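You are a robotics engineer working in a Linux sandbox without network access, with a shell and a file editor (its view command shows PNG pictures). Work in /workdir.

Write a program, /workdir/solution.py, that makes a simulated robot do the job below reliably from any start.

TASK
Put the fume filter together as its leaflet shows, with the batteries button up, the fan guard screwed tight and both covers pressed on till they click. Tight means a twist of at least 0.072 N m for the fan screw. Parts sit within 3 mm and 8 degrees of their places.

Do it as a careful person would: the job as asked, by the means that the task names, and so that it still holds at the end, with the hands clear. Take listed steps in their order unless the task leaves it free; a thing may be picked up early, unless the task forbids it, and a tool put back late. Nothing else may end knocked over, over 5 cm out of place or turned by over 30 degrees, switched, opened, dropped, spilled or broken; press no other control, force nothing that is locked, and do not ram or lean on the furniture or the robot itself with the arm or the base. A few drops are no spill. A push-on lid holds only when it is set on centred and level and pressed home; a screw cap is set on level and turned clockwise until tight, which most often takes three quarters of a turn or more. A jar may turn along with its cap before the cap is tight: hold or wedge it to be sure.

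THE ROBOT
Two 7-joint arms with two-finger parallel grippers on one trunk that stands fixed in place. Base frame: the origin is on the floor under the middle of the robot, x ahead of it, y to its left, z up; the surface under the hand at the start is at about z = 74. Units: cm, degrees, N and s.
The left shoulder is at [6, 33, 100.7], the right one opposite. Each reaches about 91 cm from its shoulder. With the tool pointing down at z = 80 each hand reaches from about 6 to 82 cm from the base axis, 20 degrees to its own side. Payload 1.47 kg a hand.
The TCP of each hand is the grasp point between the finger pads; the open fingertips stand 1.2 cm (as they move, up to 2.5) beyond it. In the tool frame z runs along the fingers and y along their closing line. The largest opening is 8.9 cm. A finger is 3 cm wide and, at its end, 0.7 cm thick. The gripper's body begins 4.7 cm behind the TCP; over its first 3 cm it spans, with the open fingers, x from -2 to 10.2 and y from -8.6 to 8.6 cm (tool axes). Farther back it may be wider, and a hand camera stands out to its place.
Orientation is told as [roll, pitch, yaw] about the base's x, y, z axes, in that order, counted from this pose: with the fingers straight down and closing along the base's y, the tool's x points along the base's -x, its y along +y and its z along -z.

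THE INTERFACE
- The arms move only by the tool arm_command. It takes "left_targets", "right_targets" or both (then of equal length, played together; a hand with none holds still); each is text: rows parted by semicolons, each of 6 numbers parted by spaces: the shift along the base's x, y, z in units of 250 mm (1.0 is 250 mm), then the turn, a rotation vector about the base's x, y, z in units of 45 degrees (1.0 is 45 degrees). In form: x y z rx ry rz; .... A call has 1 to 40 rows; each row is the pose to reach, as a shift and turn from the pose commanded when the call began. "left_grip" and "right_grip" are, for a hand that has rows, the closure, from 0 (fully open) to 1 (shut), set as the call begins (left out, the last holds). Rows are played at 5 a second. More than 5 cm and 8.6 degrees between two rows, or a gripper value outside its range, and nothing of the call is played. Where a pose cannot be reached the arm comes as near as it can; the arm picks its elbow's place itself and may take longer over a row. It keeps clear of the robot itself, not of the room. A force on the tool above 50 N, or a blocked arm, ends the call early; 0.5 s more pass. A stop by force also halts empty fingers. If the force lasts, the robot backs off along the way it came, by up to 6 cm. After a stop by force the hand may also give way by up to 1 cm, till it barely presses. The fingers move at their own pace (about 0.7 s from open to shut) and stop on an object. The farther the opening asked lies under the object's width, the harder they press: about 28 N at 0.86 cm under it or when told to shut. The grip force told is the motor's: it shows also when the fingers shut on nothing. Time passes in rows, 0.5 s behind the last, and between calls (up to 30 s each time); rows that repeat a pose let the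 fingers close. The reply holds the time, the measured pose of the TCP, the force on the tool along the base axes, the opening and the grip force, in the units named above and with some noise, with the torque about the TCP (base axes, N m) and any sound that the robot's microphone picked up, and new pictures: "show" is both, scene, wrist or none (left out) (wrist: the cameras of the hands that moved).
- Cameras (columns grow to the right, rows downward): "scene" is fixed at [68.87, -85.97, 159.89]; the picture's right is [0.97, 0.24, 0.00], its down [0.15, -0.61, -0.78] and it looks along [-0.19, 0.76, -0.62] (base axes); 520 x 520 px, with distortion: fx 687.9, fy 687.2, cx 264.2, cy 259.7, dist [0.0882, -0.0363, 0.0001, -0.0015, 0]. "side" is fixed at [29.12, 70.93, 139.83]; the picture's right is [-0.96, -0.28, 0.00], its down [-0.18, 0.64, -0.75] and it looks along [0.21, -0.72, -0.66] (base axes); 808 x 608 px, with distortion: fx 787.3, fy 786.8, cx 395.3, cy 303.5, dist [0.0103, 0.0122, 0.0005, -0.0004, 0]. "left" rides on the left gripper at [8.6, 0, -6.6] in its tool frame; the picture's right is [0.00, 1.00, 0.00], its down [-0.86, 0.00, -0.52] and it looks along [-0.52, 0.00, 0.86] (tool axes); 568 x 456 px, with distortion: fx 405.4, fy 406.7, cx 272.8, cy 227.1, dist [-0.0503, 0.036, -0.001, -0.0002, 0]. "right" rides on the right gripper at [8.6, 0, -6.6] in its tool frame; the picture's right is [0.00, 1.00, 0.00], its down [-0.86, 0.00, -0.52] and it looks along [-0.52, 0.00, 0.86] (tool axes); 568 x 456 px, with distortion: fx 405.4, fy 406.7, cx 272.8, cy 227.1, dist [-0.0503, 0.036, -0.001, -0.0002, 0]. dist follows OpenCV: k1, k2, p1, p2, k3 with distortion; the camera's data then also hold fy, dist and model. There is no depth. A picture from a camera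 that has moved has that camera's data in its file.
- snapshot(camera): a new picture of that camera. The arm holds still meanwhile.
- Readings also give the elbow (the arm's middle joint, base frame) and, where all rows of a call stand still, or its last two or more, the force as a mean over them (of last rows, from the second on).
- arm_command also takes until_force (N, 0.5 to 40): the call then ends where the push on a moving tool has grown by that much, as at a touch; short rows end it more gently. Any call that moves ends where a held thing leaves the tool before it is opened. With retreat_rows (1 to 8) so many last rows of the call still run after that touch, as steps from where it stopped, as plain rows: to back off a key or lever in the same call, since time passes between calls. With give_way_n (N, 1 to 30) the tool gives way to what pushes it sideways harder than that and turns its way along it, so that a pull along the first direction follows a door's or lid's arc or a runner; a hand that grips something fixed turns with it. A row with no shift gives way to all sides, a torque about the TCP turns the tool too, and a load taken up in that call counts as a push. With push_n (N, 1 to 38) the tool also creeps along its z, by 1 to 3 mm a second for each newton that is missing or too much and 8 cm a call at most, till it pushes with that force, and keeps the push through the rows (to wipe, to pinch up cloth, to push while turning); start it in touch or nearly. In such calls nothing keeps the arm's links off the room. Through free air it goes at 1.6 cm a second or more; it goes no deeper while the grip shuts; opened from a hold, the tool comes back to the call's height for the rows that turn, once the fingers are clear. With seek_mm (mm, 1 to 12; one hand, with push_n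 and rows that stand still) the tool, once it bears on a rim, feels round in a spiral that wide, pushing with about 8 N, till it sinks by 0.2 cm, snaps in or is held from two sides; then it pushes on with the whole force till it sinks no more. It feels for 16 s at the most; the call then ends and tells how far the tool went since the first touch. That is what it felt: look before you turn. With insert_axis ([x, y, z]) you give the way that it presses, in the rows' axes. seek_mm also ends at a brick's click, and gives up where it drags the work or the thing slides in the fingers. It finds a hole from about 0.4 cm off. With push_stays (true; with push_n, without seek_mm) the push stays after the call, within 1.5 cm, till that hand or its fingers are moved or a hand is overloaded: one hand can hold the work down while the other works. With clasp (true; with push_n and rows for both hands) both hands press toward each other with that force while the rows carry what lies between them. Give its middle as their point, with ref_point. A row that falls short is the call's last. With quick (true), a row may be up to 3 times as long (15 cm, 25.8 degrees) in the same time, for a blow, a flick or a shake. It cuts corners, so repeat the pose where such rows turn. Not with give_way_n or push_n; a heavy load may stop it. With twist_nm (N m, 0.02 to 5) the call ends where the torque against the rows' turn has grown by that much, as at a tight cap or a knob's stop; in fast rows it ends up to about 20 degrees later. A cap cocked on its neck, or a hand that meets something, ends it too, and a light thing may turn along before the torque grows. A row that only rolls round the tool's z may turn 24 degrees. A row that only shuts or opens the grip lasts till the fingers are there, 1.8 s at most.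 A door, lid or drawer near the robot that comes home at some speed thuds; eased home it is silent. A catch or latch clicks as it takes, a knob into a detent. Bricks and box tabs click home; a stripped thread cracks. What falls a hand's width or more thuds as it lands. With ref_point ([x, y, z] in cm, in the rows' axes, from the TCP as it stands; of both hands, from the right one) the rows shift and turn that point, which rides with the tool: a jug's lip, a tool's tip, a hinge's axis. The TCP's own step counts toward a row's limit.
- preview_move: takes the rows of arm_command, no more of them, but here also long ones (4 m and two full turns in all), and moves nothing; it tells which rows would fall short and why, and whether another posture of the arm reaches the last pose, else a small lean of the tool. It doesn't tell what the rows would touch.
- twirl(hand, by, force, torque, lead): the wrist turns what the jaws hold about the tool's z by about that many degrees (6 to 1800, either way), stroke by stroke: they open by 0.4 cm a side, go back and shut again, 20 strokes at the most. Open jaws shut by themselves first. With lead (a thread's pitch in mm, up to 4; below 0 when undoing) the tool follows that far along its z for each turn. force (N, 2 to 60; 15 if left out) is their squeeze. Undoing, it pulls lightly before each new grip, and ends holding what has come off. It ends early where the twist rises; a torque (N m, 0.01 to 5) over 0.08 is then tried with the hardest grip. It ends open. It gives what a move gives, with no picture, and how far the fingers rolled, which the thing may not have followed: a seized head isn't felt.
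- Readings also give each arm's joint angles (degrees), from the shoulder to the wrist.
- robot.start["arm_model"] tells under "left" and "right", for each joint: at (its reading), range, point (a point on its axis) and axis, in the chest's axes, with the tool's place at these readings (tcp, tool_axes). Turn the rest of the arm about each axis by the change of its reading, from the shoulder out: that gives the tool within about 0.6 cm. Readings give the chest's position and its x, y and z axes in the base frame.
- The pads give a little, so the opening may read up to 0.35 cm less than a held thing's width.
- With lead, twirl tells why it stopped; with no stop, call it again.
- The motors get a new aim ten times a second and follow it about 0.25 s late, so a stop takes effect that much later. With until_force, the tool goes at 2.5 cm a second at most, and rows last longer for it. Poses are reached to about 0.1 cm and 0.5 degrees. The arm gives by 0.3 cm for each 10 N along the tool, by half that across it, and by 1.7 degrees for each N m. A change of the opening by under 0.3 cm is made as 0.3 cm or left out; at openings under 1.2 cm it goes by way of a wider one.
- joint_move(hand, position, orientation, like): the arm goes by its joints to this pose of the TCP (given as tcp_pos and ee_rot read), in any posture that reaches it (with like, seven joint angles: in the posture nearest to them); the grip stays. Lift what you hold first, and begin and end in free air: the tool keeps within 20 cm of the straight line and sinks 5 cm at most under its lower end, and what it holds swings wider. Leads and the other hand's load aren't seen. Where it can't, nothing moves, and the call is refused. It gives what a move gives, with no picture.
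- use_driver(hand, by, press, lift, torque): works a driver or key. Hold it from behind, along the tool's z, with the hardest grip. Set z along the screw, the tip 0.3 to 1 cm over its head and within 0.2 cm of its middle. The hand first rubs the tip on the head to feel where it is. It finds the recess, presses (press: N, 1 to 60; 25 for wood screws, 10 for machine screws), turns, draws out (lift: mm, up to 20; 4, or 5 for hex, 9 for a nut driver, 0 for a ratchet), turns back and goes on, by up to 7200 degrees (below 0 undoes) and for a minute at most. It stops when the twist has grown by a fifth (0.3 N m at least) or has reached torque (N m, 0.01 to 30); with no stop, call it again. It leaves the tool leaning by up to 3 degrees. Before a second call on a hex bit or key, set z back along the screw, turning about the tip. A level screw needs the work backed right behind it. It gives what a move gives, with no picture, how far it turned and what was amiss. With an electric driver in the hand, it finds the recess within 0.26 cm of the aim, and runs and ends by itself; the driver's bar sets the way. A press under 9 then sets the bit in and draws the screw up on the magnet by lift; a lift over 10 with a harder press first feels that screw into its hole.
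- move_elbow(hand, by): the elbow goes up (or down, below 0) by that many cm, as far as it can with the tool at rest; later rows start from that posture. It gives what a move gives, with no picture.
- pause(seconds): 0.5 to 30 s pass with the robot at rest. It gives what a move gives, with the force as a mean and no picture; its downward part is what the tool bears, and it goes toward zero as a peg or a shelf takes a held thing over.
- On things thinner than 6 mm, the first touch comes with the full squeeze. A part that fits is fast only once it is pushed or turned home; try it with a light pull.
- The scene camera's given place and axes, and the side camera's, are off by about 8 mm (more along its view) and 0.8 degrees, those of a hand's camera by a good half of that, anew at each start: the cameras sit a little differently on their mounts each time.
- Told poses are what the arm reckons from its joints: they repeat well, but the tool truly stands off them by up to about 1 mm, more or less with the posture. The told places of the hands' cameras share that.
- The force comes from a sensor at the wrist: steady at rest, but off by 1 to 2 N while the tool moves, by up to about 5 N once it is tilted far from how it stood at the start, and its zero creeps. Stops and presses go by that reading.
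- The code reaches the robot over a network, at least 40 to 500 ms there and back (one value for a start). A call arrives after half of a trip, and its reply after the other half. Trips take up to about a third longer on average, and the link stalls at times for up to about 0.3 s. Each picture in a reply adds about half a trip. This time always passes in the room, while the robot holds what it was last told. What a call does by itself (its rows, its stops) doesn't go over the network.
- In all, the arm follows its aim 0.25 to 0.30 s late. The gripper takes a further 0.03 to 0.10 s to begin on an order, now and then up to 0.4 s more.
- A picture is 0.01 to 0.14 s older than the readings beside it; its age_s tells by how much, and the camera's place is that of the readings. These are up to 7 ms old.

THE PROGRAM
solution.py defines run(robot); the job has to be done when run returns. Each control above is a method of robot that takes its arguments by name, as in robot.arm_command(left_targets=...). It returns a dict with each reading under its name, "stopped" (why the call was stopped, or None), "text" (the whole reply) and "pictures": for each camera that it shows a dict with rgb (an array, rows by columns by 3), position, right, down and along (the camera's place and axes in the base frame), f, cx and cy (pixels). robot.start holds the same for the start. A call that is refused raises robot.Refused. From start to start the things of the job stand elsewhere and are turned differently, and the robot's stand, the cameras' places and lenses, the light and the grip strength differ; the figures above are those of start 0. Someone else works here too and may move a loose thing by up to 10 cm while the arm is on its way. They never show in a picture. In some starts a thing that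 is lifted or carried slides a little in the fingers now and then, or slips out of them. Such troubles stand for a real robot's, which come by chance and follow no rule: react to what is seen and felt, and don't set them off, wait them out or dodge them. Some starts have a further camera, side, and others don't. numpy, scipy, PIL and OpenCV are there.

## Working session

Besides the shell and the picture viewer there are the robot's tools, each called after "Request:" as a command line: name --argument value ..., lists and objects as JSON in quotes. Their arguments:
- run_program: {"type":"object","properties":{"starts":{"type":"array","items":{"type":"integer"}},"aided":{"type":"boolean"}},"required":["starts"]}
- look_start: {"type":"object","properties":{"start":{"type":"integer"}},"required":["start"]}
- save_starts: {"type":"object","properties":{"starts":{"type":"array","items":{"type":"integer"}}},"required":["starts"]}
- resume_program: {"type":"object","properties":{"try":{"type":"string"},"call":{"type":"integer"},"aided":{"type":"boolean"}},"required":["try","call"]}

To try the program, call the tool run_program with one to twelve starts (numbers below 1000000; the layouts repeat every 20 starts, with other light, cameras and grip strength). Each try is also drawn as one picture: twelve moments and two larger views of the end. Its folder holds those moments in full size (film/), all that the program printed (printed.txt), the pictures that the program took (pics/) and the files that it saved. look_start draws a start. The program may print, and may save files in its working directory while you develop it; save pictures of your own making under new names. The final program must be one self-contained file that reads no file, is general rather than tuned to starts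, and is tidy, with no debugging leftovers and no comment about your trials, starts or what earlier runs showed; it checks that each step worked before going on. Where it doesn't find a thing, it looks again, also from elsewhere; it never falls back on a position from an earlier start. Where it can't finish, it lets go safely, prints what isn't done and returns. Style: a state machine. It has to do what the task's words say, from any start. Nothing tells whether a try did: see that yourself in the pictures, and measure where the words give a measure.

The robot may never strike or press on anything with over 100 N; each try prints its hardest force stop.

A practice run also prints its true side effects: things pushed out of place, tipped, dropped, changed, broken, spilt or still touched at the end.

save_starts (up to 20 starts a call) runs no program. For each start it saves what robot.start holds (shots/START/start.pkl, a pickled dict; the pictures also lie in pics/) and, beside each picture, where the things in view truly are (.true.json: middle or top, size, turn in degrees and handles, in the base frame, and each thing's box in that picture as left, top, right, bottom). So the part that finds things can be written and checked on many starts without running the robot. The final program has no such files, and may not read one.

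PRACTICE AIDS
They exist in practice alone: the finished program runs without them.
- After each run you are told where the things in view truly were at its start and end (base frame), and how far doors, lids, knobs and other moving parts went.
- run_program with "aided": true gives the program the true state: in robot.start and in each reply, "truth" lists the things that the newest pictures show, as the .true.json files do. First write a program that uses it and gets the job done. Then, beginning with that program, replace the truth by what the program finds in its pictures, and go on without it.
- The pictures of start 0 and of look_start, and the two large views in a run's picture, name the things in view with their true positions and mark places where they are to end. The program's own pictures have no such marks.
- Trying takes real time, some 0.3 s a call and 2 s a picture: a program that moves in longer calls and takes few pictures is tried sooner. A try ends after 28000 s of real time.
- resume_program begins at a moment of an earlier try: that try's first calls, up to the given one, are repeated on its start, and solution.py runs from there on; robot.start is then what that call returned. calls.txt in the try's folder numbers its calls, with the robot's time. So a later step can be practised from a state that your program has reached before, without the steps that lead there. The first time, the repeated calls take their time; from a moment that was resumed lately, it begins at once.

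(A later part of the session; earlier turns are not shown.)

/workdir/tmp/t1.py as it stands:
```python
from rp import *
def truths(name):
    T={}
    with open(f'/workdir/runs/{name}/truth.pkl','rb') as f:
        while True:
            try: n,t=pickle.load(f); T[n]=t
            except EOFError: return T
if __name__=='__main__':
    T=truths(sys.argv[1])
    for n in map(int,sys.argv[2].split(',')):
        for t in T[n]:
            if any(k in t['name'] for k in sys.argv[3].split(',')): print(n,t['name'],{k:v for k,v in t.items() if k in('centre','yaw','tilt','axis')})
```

```bash
cd /workdir; r=$(ls runs | tail -1); tmp/lg $r 0 2000 n | cut -c1-140 | grep -v "^housing"
```

```text
== PLAN @275 screw setbacks=0 cpu=1 wall=519
plan screw left FIT rack tilt 33 w 0.9 2.7 cost 1.66 [ 8.95 11.64 -3.66 53.38 41.03 -94.44] [14.8 -8.5 -1.75 -0. -0. 90. ]
== TAKE @275 screw setbacks=0 cpu=1 wall=520
sight [-0.13 -0.06 0. -0. -0. 1.75] 1.02
sight [ 0.07 -0.04 -0. 0. 0. 2.75] 1.15
at take [-0.07 -0.03 0.03 -0.08 -0.09 0.16]
== FIT @288 screw setbacks=0 cpu=2 wall=550
hold screw [ 0. 0. 0.04 -0. 0. -0. ] 0.33 0.33 100
rack [ 0.04 -0.2 -0. 0. 0. -0.06] 0.81 94
aimed [ 0.01 -0.02 1.01 -0.07 0.4 0.15]
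lowered [-0.05 0.02 0.8 -0.49 0.1 0.07]
peck [-0.18 -0.04 0.9 0.01 0.4 0.1 ]
lowered [-0.17 0. 0.78 0.01 0.4 0.1 ]
peck [ 0.07 0.03 0.9 0.35 -0.1 0.12]
lowered [ 0.08 -0. 0.8 0.35 -0.2 -0.08]
peck [ 0.04 -0.12 0.98 0.35 -0.2 -0.08]
lowered [-0.04 -0.17 0.79 0.35 -0.2 -0.08]
peck [ 0.15 0.15 0.87 -0.49 0. 0.27]
lowered [ 0.13 0.15 0.04 -0.4 0. 0.43]
lowered [ 0.12 0.12 -0.32 -0.4 0. 0.43]
== CHECK @324 screw setbacks=0 cpu=2 wall=645
in rack? [(([14.96 -8.66 -2.3 ]) (0.58)) (([18.39 -8.77 -2.3 ]) (-0.05))]
== PLAN @325 screw setbacks=0.5 cpu=3 wall=647
plan screw right FIT tilt 0 w 0.9 2.7 cost 1.25 [14.96 -8.66 -2.3 -0. -0. 25.25] [ 5.5 2.7 1.2 0. -0. 30. ]
== TAKE @325 screw setbacks=0.5 cpu=3 wall=647
sight [-0.06 -0.1 0. 0. 0. -2. ] 0.41
sight [-0.02 0.12 0. 0. 0. -4. ] 0.41
at take [-0.04 0.06 -0.05 0.19 -0.36 0.24]
== FIT @336 screw setbacks=0.5 cpu=4 wall=665
hold screw [ 0. -0. -0.05 -0. 0. 0. ] 0.72 0.72 92
guard [ 0. 0. -0. -0.04 0.18 0.32] 0.98 327
aimed [ 0.04 0.03 2.07 0.04 0.13 -0.17]
lowered [ 0.03 -0.02 -0.04 -0.25 -0.37 -0.17]
lowered [ 0.05 -0.01 -0.05 -0.02 -0.36 -0.17]
== CHECK @349 screw setbacks=0.5 cpu=4 wall=691
guard [-0. -0.01 -0. 0.02 0.18 0.35] 0.97 343
hole 1.0
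== PLAN @350 screw setbacks=0 cpu=5 wall=692
plan screw left SET_DOWN tilt 84 w 0.9 3.7 cost 3.39 [ 5.91 -20.05 -3.24 -109.05 20.45 121.18] [ 3. -12. -3.24 -120.44 0. 133.77]
== TAKE @350 screw setbacks=0 cpu=7 wall=694
sight [ 0.14 -0.06 0. -0. 0. 1.75] 0.9
sight [ -0.31 -0.19 0. 0. 0. -10.75] -0.17
at take [-0.05 0.05 0.03 0.02 0.01 -0.01]
TROUBLE the fingers missed the part
== RECOVER @363 screw setbacks=1 cpu=8 wall=719
== LOCATE @365 screw setbacks=1 cpu=8 wall=722
in rack? [(([14.72 -8.44 -2.3 ]) (0.23)) (([17.65 -8.69 -2.3 ]) (0.06))]
inspect screw (([ 10.35 -14.71 -3.24 -45.06 75.1 50.05]) (0.74))
inspect screw (([ 10.38 -14.71 -3.24 -47.56 74.05 52.83]) (0.79))
== PLAN @382 screw setbacks=1 cpu=12 wall=749
plan screw right FIT rack tilt 33 w 0.9 2.7 cost 1.88 [ 10.38 -14.71 -3.24 -47.56 74.05 52.83] [14.8 -8.5 -1.75 0. 0. 0. ]
== TAKE @382 screw setbacks=1 cpu=12 wall=749
sight [ 0.01 -0.02 0. -0. 0. 3.25] 0.71
sight [ 0.07 -0.02 -0. 0. -0. -3.25] 0.7
at take [-0.02 0.02 0.02 0.04 0.1 0.28]
== FIT @396 screw setbacks=1 cpu=12 wall=771
hold screw [-0. -0.02 0.01 -0.02 0. 0. ] 0.76 0.76 106
rack [ 0.05 0.18 -0. -0. 0. -0. ] 0.86 46
aimed [-0.08 -0.05 1.05 -0.26 0.21 -0.04]
lowered [-0.12 -0.06 0.79 -0.26 0.21 -0.04]
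peck [ 0.03 0.16 0.93 0.14 0.54 -0.06]
lowered [ 0.04 0.17 0.75 0.14 0.45 -0. ]
peck [ 0.02 -0.16 0.94 0.03 -0.22 -0.07]
lowered [ 0.03 -0.13 0.12 0.03 -0.22 0.03]
lowered [ 0.02 -0.12 -0.33 0.03 -0.22 0.03]
== CHECK @420 screw setbacks=1 cpu=12 wall=819
in rack? [(([15.1 -8.36 -2.3 ]) (0.46)) (([18.15 -8.17 -2.3 ]) (-0.0))]
== PLAN @421 screw setbacks=1.5 cpu=13 wall=820
plan screw left FIT tilt 0 w 0.9 2.7 cost 1.27 [ 15.1 -8.36 -2.3 0. -0. 142. ] [ 5.5 -2.7 1.2 0. 0. 150. ]
== TAKE @421 screw setbacks=1.5 cpu=14 wall=821
sight [-0.04 0.18 0. -0. -0. 4. ] 0.56
sight [ 0.01 -0.04 0. 0. 0. -9. ] 0.41
at take [-0.02 0.03 -0.01 -0.11 0.09 -0.15]
== FIT @432 screw setbacks=1.5 cpu=14 wall=835
hold screw [ 0. 0. 0.05 -0.01 -0. -0. ] 0.34 0.34 104
guard [-0.01 0. -0.01 -0.01 0.07 0.03] 0.82 226
aimed [ 0.07 -0.1 2.09 -0.26 -0.07 -0.12]
lowered [ 0. -0.03 0.09 0.03 -0.36 -0.22]
lowered [ 0.02 -0.04 0.09 0.03 -0.36 -0.12]
== CHECK @446 screw setbacks=1.5 cpu=15 wall=867
guard [-0.01 0.01 -0.02 -0.04 -0.01 0.24] 0.78 302
hole 1.41
== PLAN @447 screwdriver setbacks=0 cpu=15 wall=868
plan screwdriver right DRIVE tilt 0 w 3.3 5.1 cost 0.23 [26.5 -9.48 1.15 -0.07 0.21 12.43] [26.5 -9.5 1.15 0. 0. 12.43]
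== TAKE @447 screwdriver setbacks=0 cpu=15 wall=868
sight [-0.04 -0.11 0.2 -1.19 -0.19 -2.33] 0.57
sight [ 0.01 0.06 -0.08 -0.07 0.08 0.05] 0.48
at take [ 0.05 -0.04 -0.01 -0.27 -0.23 0.37]
== DRIVE @457 screwdriver setbacks=0 cpu=16 wall=882
hold screwdriver [-0.05 -0. -0. -0.2 -0.06 0.68] 0.54 0.59 214
guard [ 0.01 -0.01 -0.02 -0.03 0.15 0.48] 0.95 334
hole 1.28
driver hold [ -0.09 0. 3.16 -0.26 -0.31 -179.32]
 tip [5.73 2.62 2.68]
hold screwdriver [-0.19 -0. -0.46 0.11 -1.66 -0. ] 0.22 0.58 196 SLID
guard [ 0.01 -0.01 -0.02 -0.04 0.12 0.69] 0.97 336
hole 1.16
gauge 0.18 [-0.18 -0. 0.18 0.09 0.66 -0.02] 0.54
driver hold [ -0.47 -0.01 2.88 1.31 -0. -179.34]
opped: the bit has found no recess tip [6.72 3.33 1.1 ]
hold screwdriver [-0.36 -0. -0.64 0.11 -1.95 0.01] 0.34 0.54 198 SLID
guard [ 0.01 -0.01 -0.03 -0.03 0.18 0.71] 0.96 338
hole 1.08
gauge 0.02 [-0.04 -0. 0.02 0.11 -0.15 0.01] 0.57
driver hold [ -0.92 -0.01 2.24 4.6 0.31 -179.27]
hold screwdriver [ 0.01 0.01 -0.01 0.07 -0.04 0.63] 0.58 0.63 196
guard [ 0.01 -0. -0.03 0. 0.13 0.37] 0.97 328
hole 0.96
driver hold [ -0.91 -0.01 2.24 4.65 0.44 -178.64]
== FIT @495 screwdriver setbacks=0 cpu=37 wall=1257
hold screwdriver [ 0.01 0. -0.01 0.03 -0.02 0.21] 0.54 0.62 198
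aimed [ 0.01 -0.09 3.24 -0.05 -0.05 0.19]
lowered [ 0.03 -0.12 2.92 0.39 0.26 -0.2 ]
sought [ 0.36 -0.13 -0.09 -0.65 -1.01 0.35] : it sank and bears again or is held from two sides; the commanded pose is now the measured one
lowered [ 0.36 -0.13 -0.09 -0.65 -1.01 0.35]
== CHECK @510 screwdriver setbacks=0 cpu=42 wall=1324
seated? [26.52 -9.41 1.16 -0.84 0.35 11.12] 0.33
guard [-0.03 0.04 -0.05 -0.02 0. 0.36] 0.92 327
guard [ 0.03 -0.02 -0.02 -0.05 0.17 0.54] 0.97 329
guard [-0.03 0.01 -0.03 0.01 -0.11 0.45] 0.9 313
guard [-0.02 -0.05 -0.03 0.02 -0. 0.38] 0.97 329
hole 1.1
hole 1.33
hole 1.34
hole 0.9
guard [-0.01 0.06 -0.04 -0.05 0.02 0.33] 0.95 329
guard [ 0.03 -0. -0.03 0.03 0.15 0.27] 0.97 331
guard [-0.02 -0.01 -0.03 -0.02 -0.13 0.3 ] 0.85 314
guard [-0.03 -0.05 -0.03 0. -0. 0.29] 0.98 293
hole 0.99
hole 0.85
hole 1.17
hole 1.05
== PLAN @529 screwdriver setbacks=1 cpu=47 wall=1360
plan screwdriver right DRIVE tilt 0 w 3.3 5.1 cost 0.24 [26.52 -9.41 1.16 -0.84 0.35 11.12] [26.5 -9.5 1.15 0. 0. 11.13]
== TAKE @529 screwdriver setbacks=1 cpu=47 wall=1360
sight [ 0.14 -0.07 0.04 -1.3 -2.35 2.88] 0.56
sight [ 0.01 0.04 0.08 0.2 0.32 -1.39] 0.47
at take [ 0.02 -0. 0.11 0.19 0.04 -0.13]
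== DRIVE @537 screwdriver setbacks=1 cpu=47 wall=1376
hold screwdriver [ 0.08 0.02 0.01 -0.55 -0.32 0.1 ] 0.55 0.55 208
guard [ 0.01 -0.01 -0.03 -0.02 0.13 0.65] 0.93 336
hole 1.3
driver hold [ 0.05 0.04 3.04 -0.71 0.15 90.1 ]
opped: the twist has grown tip [5.59 3.01 2.04]
hold screwdriver [-0.04 -0.01 0.01 -0.08 -0.8 -1.01] 0.52 0.54 210
guard [ 0.01 0. -0.04 -0.02 0.17 0.53] 0.97 336
hole 1.09
driver hold [-0.01 0.02 3.06 -1.4 -0.41 89.09]
 tip [ 5.87 -2.74 2.65]
hold screwdriver [-0.04 0.01 0.01 -0.16 -0.84 -0.45] 0.56 0.56 206
guard [ 0.01 0. -0.04 -0. 0.2 0.59] 0.97 336
hole 1.11
driver hold [-0.08 0.04 3.07 -2.18 -0.94 88.63]
 tip [ 5.98 -2.91 2.67]
hold screwdriver [-0.06 -0.02 0. -0.02 -0.06 -2.32] 0.49 0.52 206
guard [ 0.02 0.01 -0.05 -0.02 0.22 0.56] 0.97 335
hole 1.05
driver hold [-0.14 0.02 3.07 -2.24 -0.93 86.3 ]
rned: 121.0
stopped: the twist has grown tip [ 5.9 -2.73 2.02]
== FIT @577 screwdriver setbacks=1 cpu=69 wall=1886
hold screwdriver [-0.03 0. 0. 0.03 -0.12 -0.95] 0.47 0.5 204
aimed [ 0.09 -0.06 3.24 0.27 0.46 0.02]
lowered [ 0.07 -0.02 3.12 0.27 0.46 0.02]
sought [0.43 0.48 3.08 0.38 0.37 0.02]
lowered [ 0.37 0.44 3.09 0.29 0.26 -0.08]
hold screwdriver [-0.06 0. -0. 0.08 -0.1 0.69] 0.38 0.55 204
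gauge 0.1 [-0.08 0.01 0.1 0.07 -0.23 -0.01] 0.39
aimed [ 0.05 -0.05 3.29 -0.04 0.26 -0.17]
lowered [ 0.07 -0. 2.98 -0.52 0.01 -0.09]
sought [-0.41 -0.41 -0.1 -0.24 1.05 0.03] : it sank and bears again or is held from two sides; the commanded pose is now the measured one
lowered [-0.42 -0.41 -0.1 -0.24 1.05 0.03]
== CHECK @611 screwdriver setbacks=1 cpu=79 wall=2045
seated? [ 26.82 -9.44 1.14 2.82 3.18 102.55] 0.12
TROUBLE the part is not seen in its seat
== RECOVER @612 screwdriver setbacks=2 cpu=79 wall=2046
== LOCATE @613 screwdriver setbacks=2 cpu=79 wall=2048
seated? [ 26.57 -9.37 1.14 0.16 1.92 129.78] 0.2
inspect screwdriver (([ 25.98 -6.62 0.91 52.05 76.74 -54.96]) (0.14))
inspect screwdriver (([ 14.67 12.93 -2.98 69.92 -65.68 -67.35]) (0.25))
inspect screwdriver (([ 3.14 12.65 -3.24 69.66 70.37 70.86]) (0.18))
== SURVEY @656 screwdriver setbacks=2 cpu=229 wall=2298
driver [26.5 -9.5 1.15 0. 0. 0. ] 0.0
found screwdriver [ 26.34 -10.42 0.83 -60.04 71.97 62.38] 0.31
inspect screwdriver (([23.68 -7.93 0.96 80.88 47.16 46.88]) (0.13))
found screwdriver [ 1.98 -26.16 -3.11 65.96 66.97 -70.42] 0.3
inspect screwdriver (([ -2.56 -23.65 0.21 108.27 -28.38 112.78]) (0.1))
found screwdriver [ -8.38 12.47 -1.99 -130.83 3.58 122.22] 0.27
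inspect screwdriver (([ 3.03 13.69 -2.6 7.52 87.95 -5.86]) (0.17))
seated? [ 26.5 -9.47 1.14 -0.22 1.2 126.07] 0.14
TROUBLE the part is not found
== RECOVER @713 screwdriver setbacks=3 cpu=460 wall=2741
== PLAN @714 screwdriver setbacks=3 cpu=460 wall=2743
== SURVEY @714 screwdriver setbacks=3 cpu=460 wall=2743
driver [26.35 -9.43 1.15 -1.09 -1.5 4.09] 0.23209677338025766
found screwdriver [-39.64 6.41 -3.6 -69.07 68.78 67.99] 0.27
inspect screwdriver (([-40.6 19.49 -3.02 -14.32 -88.04 -14.33]) (0.22))
found screwdriver [ -7.82 -29.65 -2.89 88.85 1.3 1.39] 0.23
inspect screwdriver (([-17.32 -25.93 -2.39 -0.81 -87.48 0.54]) (0.09))
found screwdriver [ 40.56 -26.2 -3.08 11.87 -86.05 12.6 ] 0.22
inspect screwdriver (([ 27.45 -26.79 -3.24 12.55 87.86 -12.37]) (0.13))
seated? [ 26.6 -9.41 1.14 1.28 1.96 124.78] 0.15
TROUBLE the part is not found
== RECOVER @778 screwdriver setbacks=4 cpu=681 wall=3138
== PLAN @779 screwdriver setbacks=4 cpu=681 wall=3141
== SURVEY @779 screwdriver setbacks=4 cpu=681 wall=3141
driver [26.5 -9.5 1.15 0. 0. 0. ] 0.0
found screwdriver [ 6.39 13.18 -3.13 122.42 -11.68 121.43] 0.18
inspect screwdriver (([ 5.39 2.59 3.84 -1.73 -85.23 -1.91]) (0.2))
found screwdriver [ 26.58 -6.6 0.73 67.3 -66.26 71.97] 0.17
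inspect screwdriver (([ 15.34 -24.83 -1.29 -13.35 42.11 31.2 ]) (0.32))
seated? [26.52 -9.39 1.14 -1.49 0.79 15.44] 0.15
TROUBLE the part is not found
== RECOVER @838 screwdriver setbacks=5 cpu=887 wall=3492
== PLAN @839 screwdriver setbacks=5 cpu=887 wall=3494
== SURVEY @839 screwdriver setbacks=5 cpu=887 wall=3494
driver [26.5 -9.5 1.15 0. 0. 0. ] 0.0
found screwdriver [ 26.35 -10.44 0.84 -73.84 -61.83 -78.51] 0.29
inspect screwdriver (([ 33.65 -26.47 -3.09 4.69 -88.17 5.21]) (0.18))
found screwdriver [ -7.08 12.77 -3.06 121.79 3.64 -129.27] 0.27
inspect screwdriver (([ -9.33 12.33 -3.23 -120.46 9.68 124.56]) (0.11))
found screwdriver [ -4.29 11.92 -1.95 99.04 14.81 -136.95] 0.2
inspect screwdriver (([ 4.07 3.67 3.29 12.99 -86.55 13.84]) (0.14))
seated? [ 26.47 -9.49 1.14 -1.38 0.02 106.4 ] 0.16
TROUBLE the part is not found
== RECOVER @900 screwdriver setbacks=6 cpu=1144 wall=3923
== PLAN @901 screwdriver setbacks=6 cpu=1144 wall=3926
== SURVEY @901 screwdriver setbacks=6 cpu=1144 wall=3926
driver [ 26.23 -9.59 1.14 -2.9 -2.88 128.91] 0.2630793766154876
found screwdriver [-38.76 4.8 -3.08 -70.85 -67.03 -72.71] 0.29
inspect screwdriver (([-40.35 19.8 -3.08 -13.31 -86.56 -13.99]) (0.22))
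found screwdriver [ -8.16 -29.7 -3.12 69.7 69.05 -69.69] 0.24
inspect screwdriver (([-23.23 -25.68 -0.39 46.85 -7.57 -15.51]) (0.2))
found screwdriver [ 25.89 -10.36 0.95 -29.62 86.3 30. ] 0.23
inspect screwdriver (([ 25.72 -10.46 1.02 38.16 102.4 105.14]) (0.14))
seated? [ 26.46 -9.44 1.15 -1.24 0.66 123.79] 0.14
TROUBLE the part is not found
== RECOVER @964 screwdriver setbacks=7 cpu=1386 wall=4326
== PLAN @965 screwdriver setbacks=7 cpu=1386 wall=4328
== SURVEY @965 screwdriver setbacks=7 cpu=1386 wall=4328
driver [26.5 -9.5 1.15 0. 0. 0. ] 0.0
found screwdriver [ 13.3 -29.38 -2.94 87.19 -14.53 -14.92] 0.19
inspect screwdriver (([ 24.87 -21.21 -2.12 61.16 75.84 78.87]) (0.13))
found screwdriver [ 11.29 13.22 -3.14 9.27 -88.75 8.58] 0.17
inspect screwdriver (([-0.16 12.65 -3.33 69.84 69.58 71.28]) (0.16))
found screwdriver [ 24.24 -7.34 0.96 33.53 84.46 -34.24] 0.16
inspect screwdriver (([ 25.53 -10.34 0.98 -101.76 -38.89 -103.61]) (0.16))
seated? [ 26.49 -9.43 1.14 -1. -0.17 -15.89] 0.16
TROUBLE the part is not found
== FINISH @1032 screwdriver setbacks=8 cpu=1636 wall=4733
END cpu=1636
```

```bash
cd /workdir/tmp; ./lg 042_start32 577 612 | cut -c1-230 | grep -v "look \|^guard\|^housing"; python3 t1.py 042_start32 579,581,590,612 driver; python3 ov.py 150 1.4 042_start32:581,589-600,612,616
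```

```text
 #577 r joint_mov n=1 p=[48.45 -7.76 92.0] r=[0.0 0.0 -90.4] f=[-0.2 -0.5 -0.9] w=3.12
== FIT @577 screwdriver setbacks=1 cpu=69 wall=1886
 #578 r n=15 p=[41.63 -28.94 89.22] r=[-0.7 2.0 -173.1] f=[-0.2 -0.6 -0.9] w=3.12
 #580 r n=3 {uf: 5} p=[41.62 -28.82 86.7] r=[-0.7 1.9 -173.1] f=[-0.3 -0.7 -0.8] w=3.12
hold screwdriver [-0.03 0. 0. 0.03 -0.12 -0.95] 0.47 0.5 204
 #582 r n=1 {uf: 4} p=[41.64 -28.83 86.49] r=[-0.7 2.0 -173.6] f=[-0.1 -0.6 -0.8] w=3.12
 #583 r n=1 {uf: 4} p=[41.52 -28.93 86.18] r=[-0.9 2.4 -173.6] f=[-0.5 -0.6 -1.0] w=3.12
 #584 r n=1 {uf: 4} p=[41.73 -28.96 85.95] r=[-1.2 1.7 -174.1] f=[-0.4 -0.5 -1.2] w=3.12
aimed [ 0.09 -0.06 3.24 0.27 0.46 0.02]
 #585 r n=10 {uf: 3} p=[41.71 -28.92 85.83] r=[-1.2 1.7 -174.1] f=[-0.3 -0.5 -0.1] w=3.12 row 6: TOUCH
 #586 r n=8 {uf: 3} p=[41.71 -28.92 85.83] r=[-1.2 1.7 -174.1] f=[-0.5 -0.5 0.3] w=3.12 row 5: TOUCH
lowered [ 0.07 -0.02 3.12 0.27 0.46 0.02]
 #588 r n=1 {'push_n': 8 'seek_mm': 5} p=[42.07 -28.42 85.79] r=[-1.3 1.8 -174.1] f=[-2.6 0.2 5.7] w=3.12 {'the right tool went since the first touch': [0.3 0.51 -0.02]}
sought [0.43 0.48 3.08 0.38 0.37 0.02]
 #589 r n=7 {uf: 3} p=[42.05 -28.42 85.8] r=[-1.1 2.0 -174.1] f=[-0.5 -0.6 -0.1] w=3.12 row 5: TOUCH
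 #590 r n=7 {uf: 3} p=[42.0 -28.46 85.8] r=[-1.2 1.9 -174.2] f=[-0.2 -0.4 0.3] w=3.12 row 5: TOUCH
lowered [ 0.37 0.44 3.09 0.29 0.26 -0.08]
 #591 r n=1 p=[41.94 -28.46 86.66] r=[-1.1 1.9 -174.1] f=[-0.4 -0.5 -1.1] w=3.12
 #592 r n=6 p=[41.64 -28.87 89.18] r=[-0.7 2.1 -174.1] f=[-0.3 -0.5 -1.1] w=3.12
 #594 r n=3 {uf: 5} p=[41.61 -28.89 86.66] r=[-0.7 2.1 -174.1] f=[-0.6 -0.7 -0.9] w=3.12
hold screwdriver [-0.06 0. -0. 0.08 -0.1 0.69] 0.38 0.55 204
 #596 r n=1 {uf: 4} p=[41.73 -28.59 86.66] r=[-0.7 2.1 -173.7] f=[-0.3 -0.7 -1.0] w=3.12
 #597 r n=1 {uf: 4} p=[41.57 -28.3 86.46] r=[-0.7 2.1 -173.6] f=[-0.2 -0.7 -1.0] w=3.12
 #598 r n=25 {uf: 2} p=[41.62 -28.27 85.81] r=[-0.7 2.1 -173.7] f=[-0.4 -0.5 0.1] w=3.12 row 15: TOUCH
 #599 r n=14 {uf: 2} p=[41.62 -28.27 85.81] r=[-0.7 2.1 -173.7] f=[-0.3 -0.4 0.2] w=3.12 row 3: TOUCH
gauge 0.1 [-0.08 0.01 0.1 0.07 -0.23 -0.01] 0.39
 #600 r n=2 p=[41.6 -28.27 86.69] r=[-0.7 2.1 -173.7] f=[-0.4 -0.6 -1.1] w=3.12
 #601 r n=1 {uf: 4} p=[41.61 -28.44 86.52] r=[-0.7 2.2 -173.2] f=[-0.4 -0.5 -1.0] w=3.12
 #602 r n=1 {uf: 4} p=[41.64 -28.7 86.22] r=[-1.0 2.6 -173.7] f=[-0.5 -0.5 -0.8] w=3.12
 #603 r n=1 {uf: 4} p=[41.81 -28.91 86.1] r=[-0.7 2.2 -173.6] f=[-0.6 -0.5 -0.9] w=3.12
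aimed [ 0.05 -0.05 3.29 -0.04 0.26 -0.17]
 #604 r n=10 {uf: 3} p=[41.86 -28.89 85.81] r=[-0.7 2.1 -173.6] f=[-0.7 -0.6 -0.1] w=3.12 row 9: TOUCH
 #605 r n=6 {uf: 3} p=[41.82 -28.83 85.79] r=[-0.2 2.4 -173.5] f=[-0.6 -0.8 0.7] w=3.12 row 5: TOUCH
lowered [ 0.07 -0. 2.98 -0.52 0.01 -0.09]
 #607 r n=1 {'push_n': 8 'seek_mm': 5} p=[41.4 -29.25 82.71] r=[-0.6 1.4 -173.4] f=[-0.7 -0.5 -0.6] w=3.12 row 1: it sank and bears again or is held from two sides {'the right tool went sinc
sought [-0.41 -0.41 -0.1 -0.24 1.05 0.03] : it sank and bears again or is held from two sides; the commanded pose is now the measured one
 #608 r n=1 {uf: 3} p=[41.4 -29.25 82.71] r=[-0.6 1.4 -173.4] f=[-0.4 -0.5 -0.1] w=3.12 row 1: TOUCH
 #609 r n=1 {uf: 3} p=[41.39 -29.25 82.71] r=[-0.6 1.4 -173.4] f=[-0.6 -0.6 0.1] w=3.12 row 1: TOUCH
lowered [-0.42 -0.41 -0.1 -0.24 1.05 0.03]
 #610 r n=1 {'grip': 0.559} p=[41.39 -29.25 82.71] r=[-0.6 1.4 -173.4] f=[-0.4 -0.4 0.1] w=3.91
 #611 r n=3 p=[41.33 -29.28 87.74] r=[-0.6 1.5 -173.5] f=[-0.2 -0.7 0.3] w=3.91
== CHECK @611 screwdriver setbacks=1 cpu=79 wall=2045
seated? [ 26.82 -9.44 1.14 2.82 3.18 102.55] 0.12
TROUBLE the part is not seen in its seat
== RECOVER @612 screwdriver setbacks=2 cpu=79 wall=2046
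579 stubby screwdriver {'centre': [41.4, -28.6, 86.1], 'yaw': 112.0, 'tilt': 83}
581 stubby screwdriver {'centre': [41.4, -28.5, 83.6], 'yaw': 113.0, 'tilt': 83}Traceback (most recent call last):
  File "/workdir/tmp/t1.py", line 11, in <module>
    for t in T[n]:
             ~^^^
KeyError: 590
```

View /workdir/tmp/m.png

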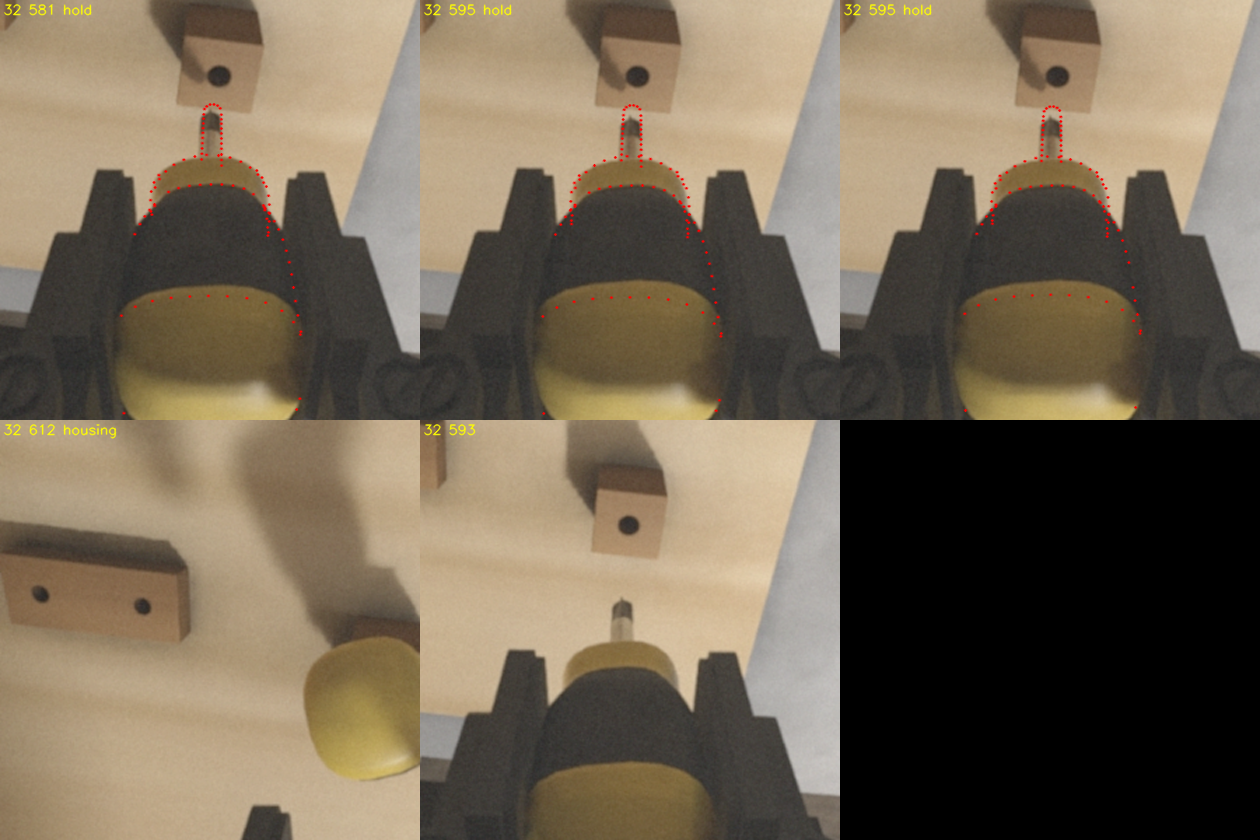

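```bash
cd /workdir; ls; ls src tmp | head -150; wc -l src/*.py; ls runs 2>/dev/null | tail -20
```

```text
bak
pics
runs
shots
solution.py
src
start0
tmp
src:
a_geometry.py
b_robot_model.py
c_vision.py
d_things.py
e_calibration.py
f_search.py
g_planning.py
h_arm.py
head.py
i_job.py

tmp:
_all.py
base.py
blk.py
build.py
cal.pkl
cal2.pkl
cal8.pkl
cam.py
collect.py
crop.py
d1.py
d2.py
d3.py
d4.py
dev.py
dls.py
e1.py
e2.py
e3.py
e4.py
e5.py
ed.py
ed1.py
ed2.py
exp1.py
fing.py
fit_housing.py
g3.pkl
h1.pkl
h2.pkl
h_a.py
h_b.py
h_c.py
h_d.py
hd.py
insp.py
kin.py
lg
lg.sh
lib.py
m.png
mont.py
o.png
o1.png
o2.png
opt.py
ov.py
pnp.py
rp.py
run1.py
run2.py
run3.py
screws.py
slides.py
sol_a.py
survey_run.py
t1.py
t2.py
t3.py
t_b1.py
t_b2.py
t_blk.py
t_cal.py
t_col.py
t_creep.py
t_d1.py
t_d2.py
t_d3.py
t_f4.py
t_f5.py
t_f6.py
t_fing.py
t_fing2.py
t_fing3.py
t_g.py
t_g1.py
t_g2.py
t_g3.py
t_h1.py
t_h2.py
t_h3.py
t_h4.py
t_hole.py
t_i1.py
t_i2.py
t_i3.py
t_i4.py
t_lay.py
t_m1.py
t_m2.py
t_m3.py
t_m4.py
t_p.py
t_plan.py
t_plan2.py
t_plan3.py
t_post.py
t_r.py
t_rack.py
t_s1.py
t_s2.py
t_s3.py
t_s4.py
t_s5.py
t_scr.py
t_spot.py
t_v.py
t_v2.py
t_v3.py
world_0.pkl
world_1.pkl
world_12.pkl
world_13.pkl
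world_14.pkl
world_15.pkl
world_16.pkl
world_17.pkl
world_18.pkl
world_19.pkl
world_2.pkl
world_3.pkl
world_4.pkl
world_5.pkl
world_6.pkl
world_7.pkl
world_8.pkl
world_9.pkl
x_cover.py
x_drop.py
x_probe.py
x_rel.py
xr.py
   160 src/a_geometry.py
   103 src/b_robot_model.py
   357 src/c_vision.py
   245 src/d_things.py
   115 src/e_calibration.py
   442 src/f_search.py
   284 src/g_planning.py
   303 src/h_arm.py
    13 src/head.py
   545 src/i_job.py
  2567 total
032_start29
032_start30
032_start31
032_start32
032_start35
032_start37
032_start38
033_start30
034_start30
035_start29
035_start32
035_start37
035_start38
036_start29
037_start29
038_start29
039_start29
040_start29
041_start29
042_start32
```

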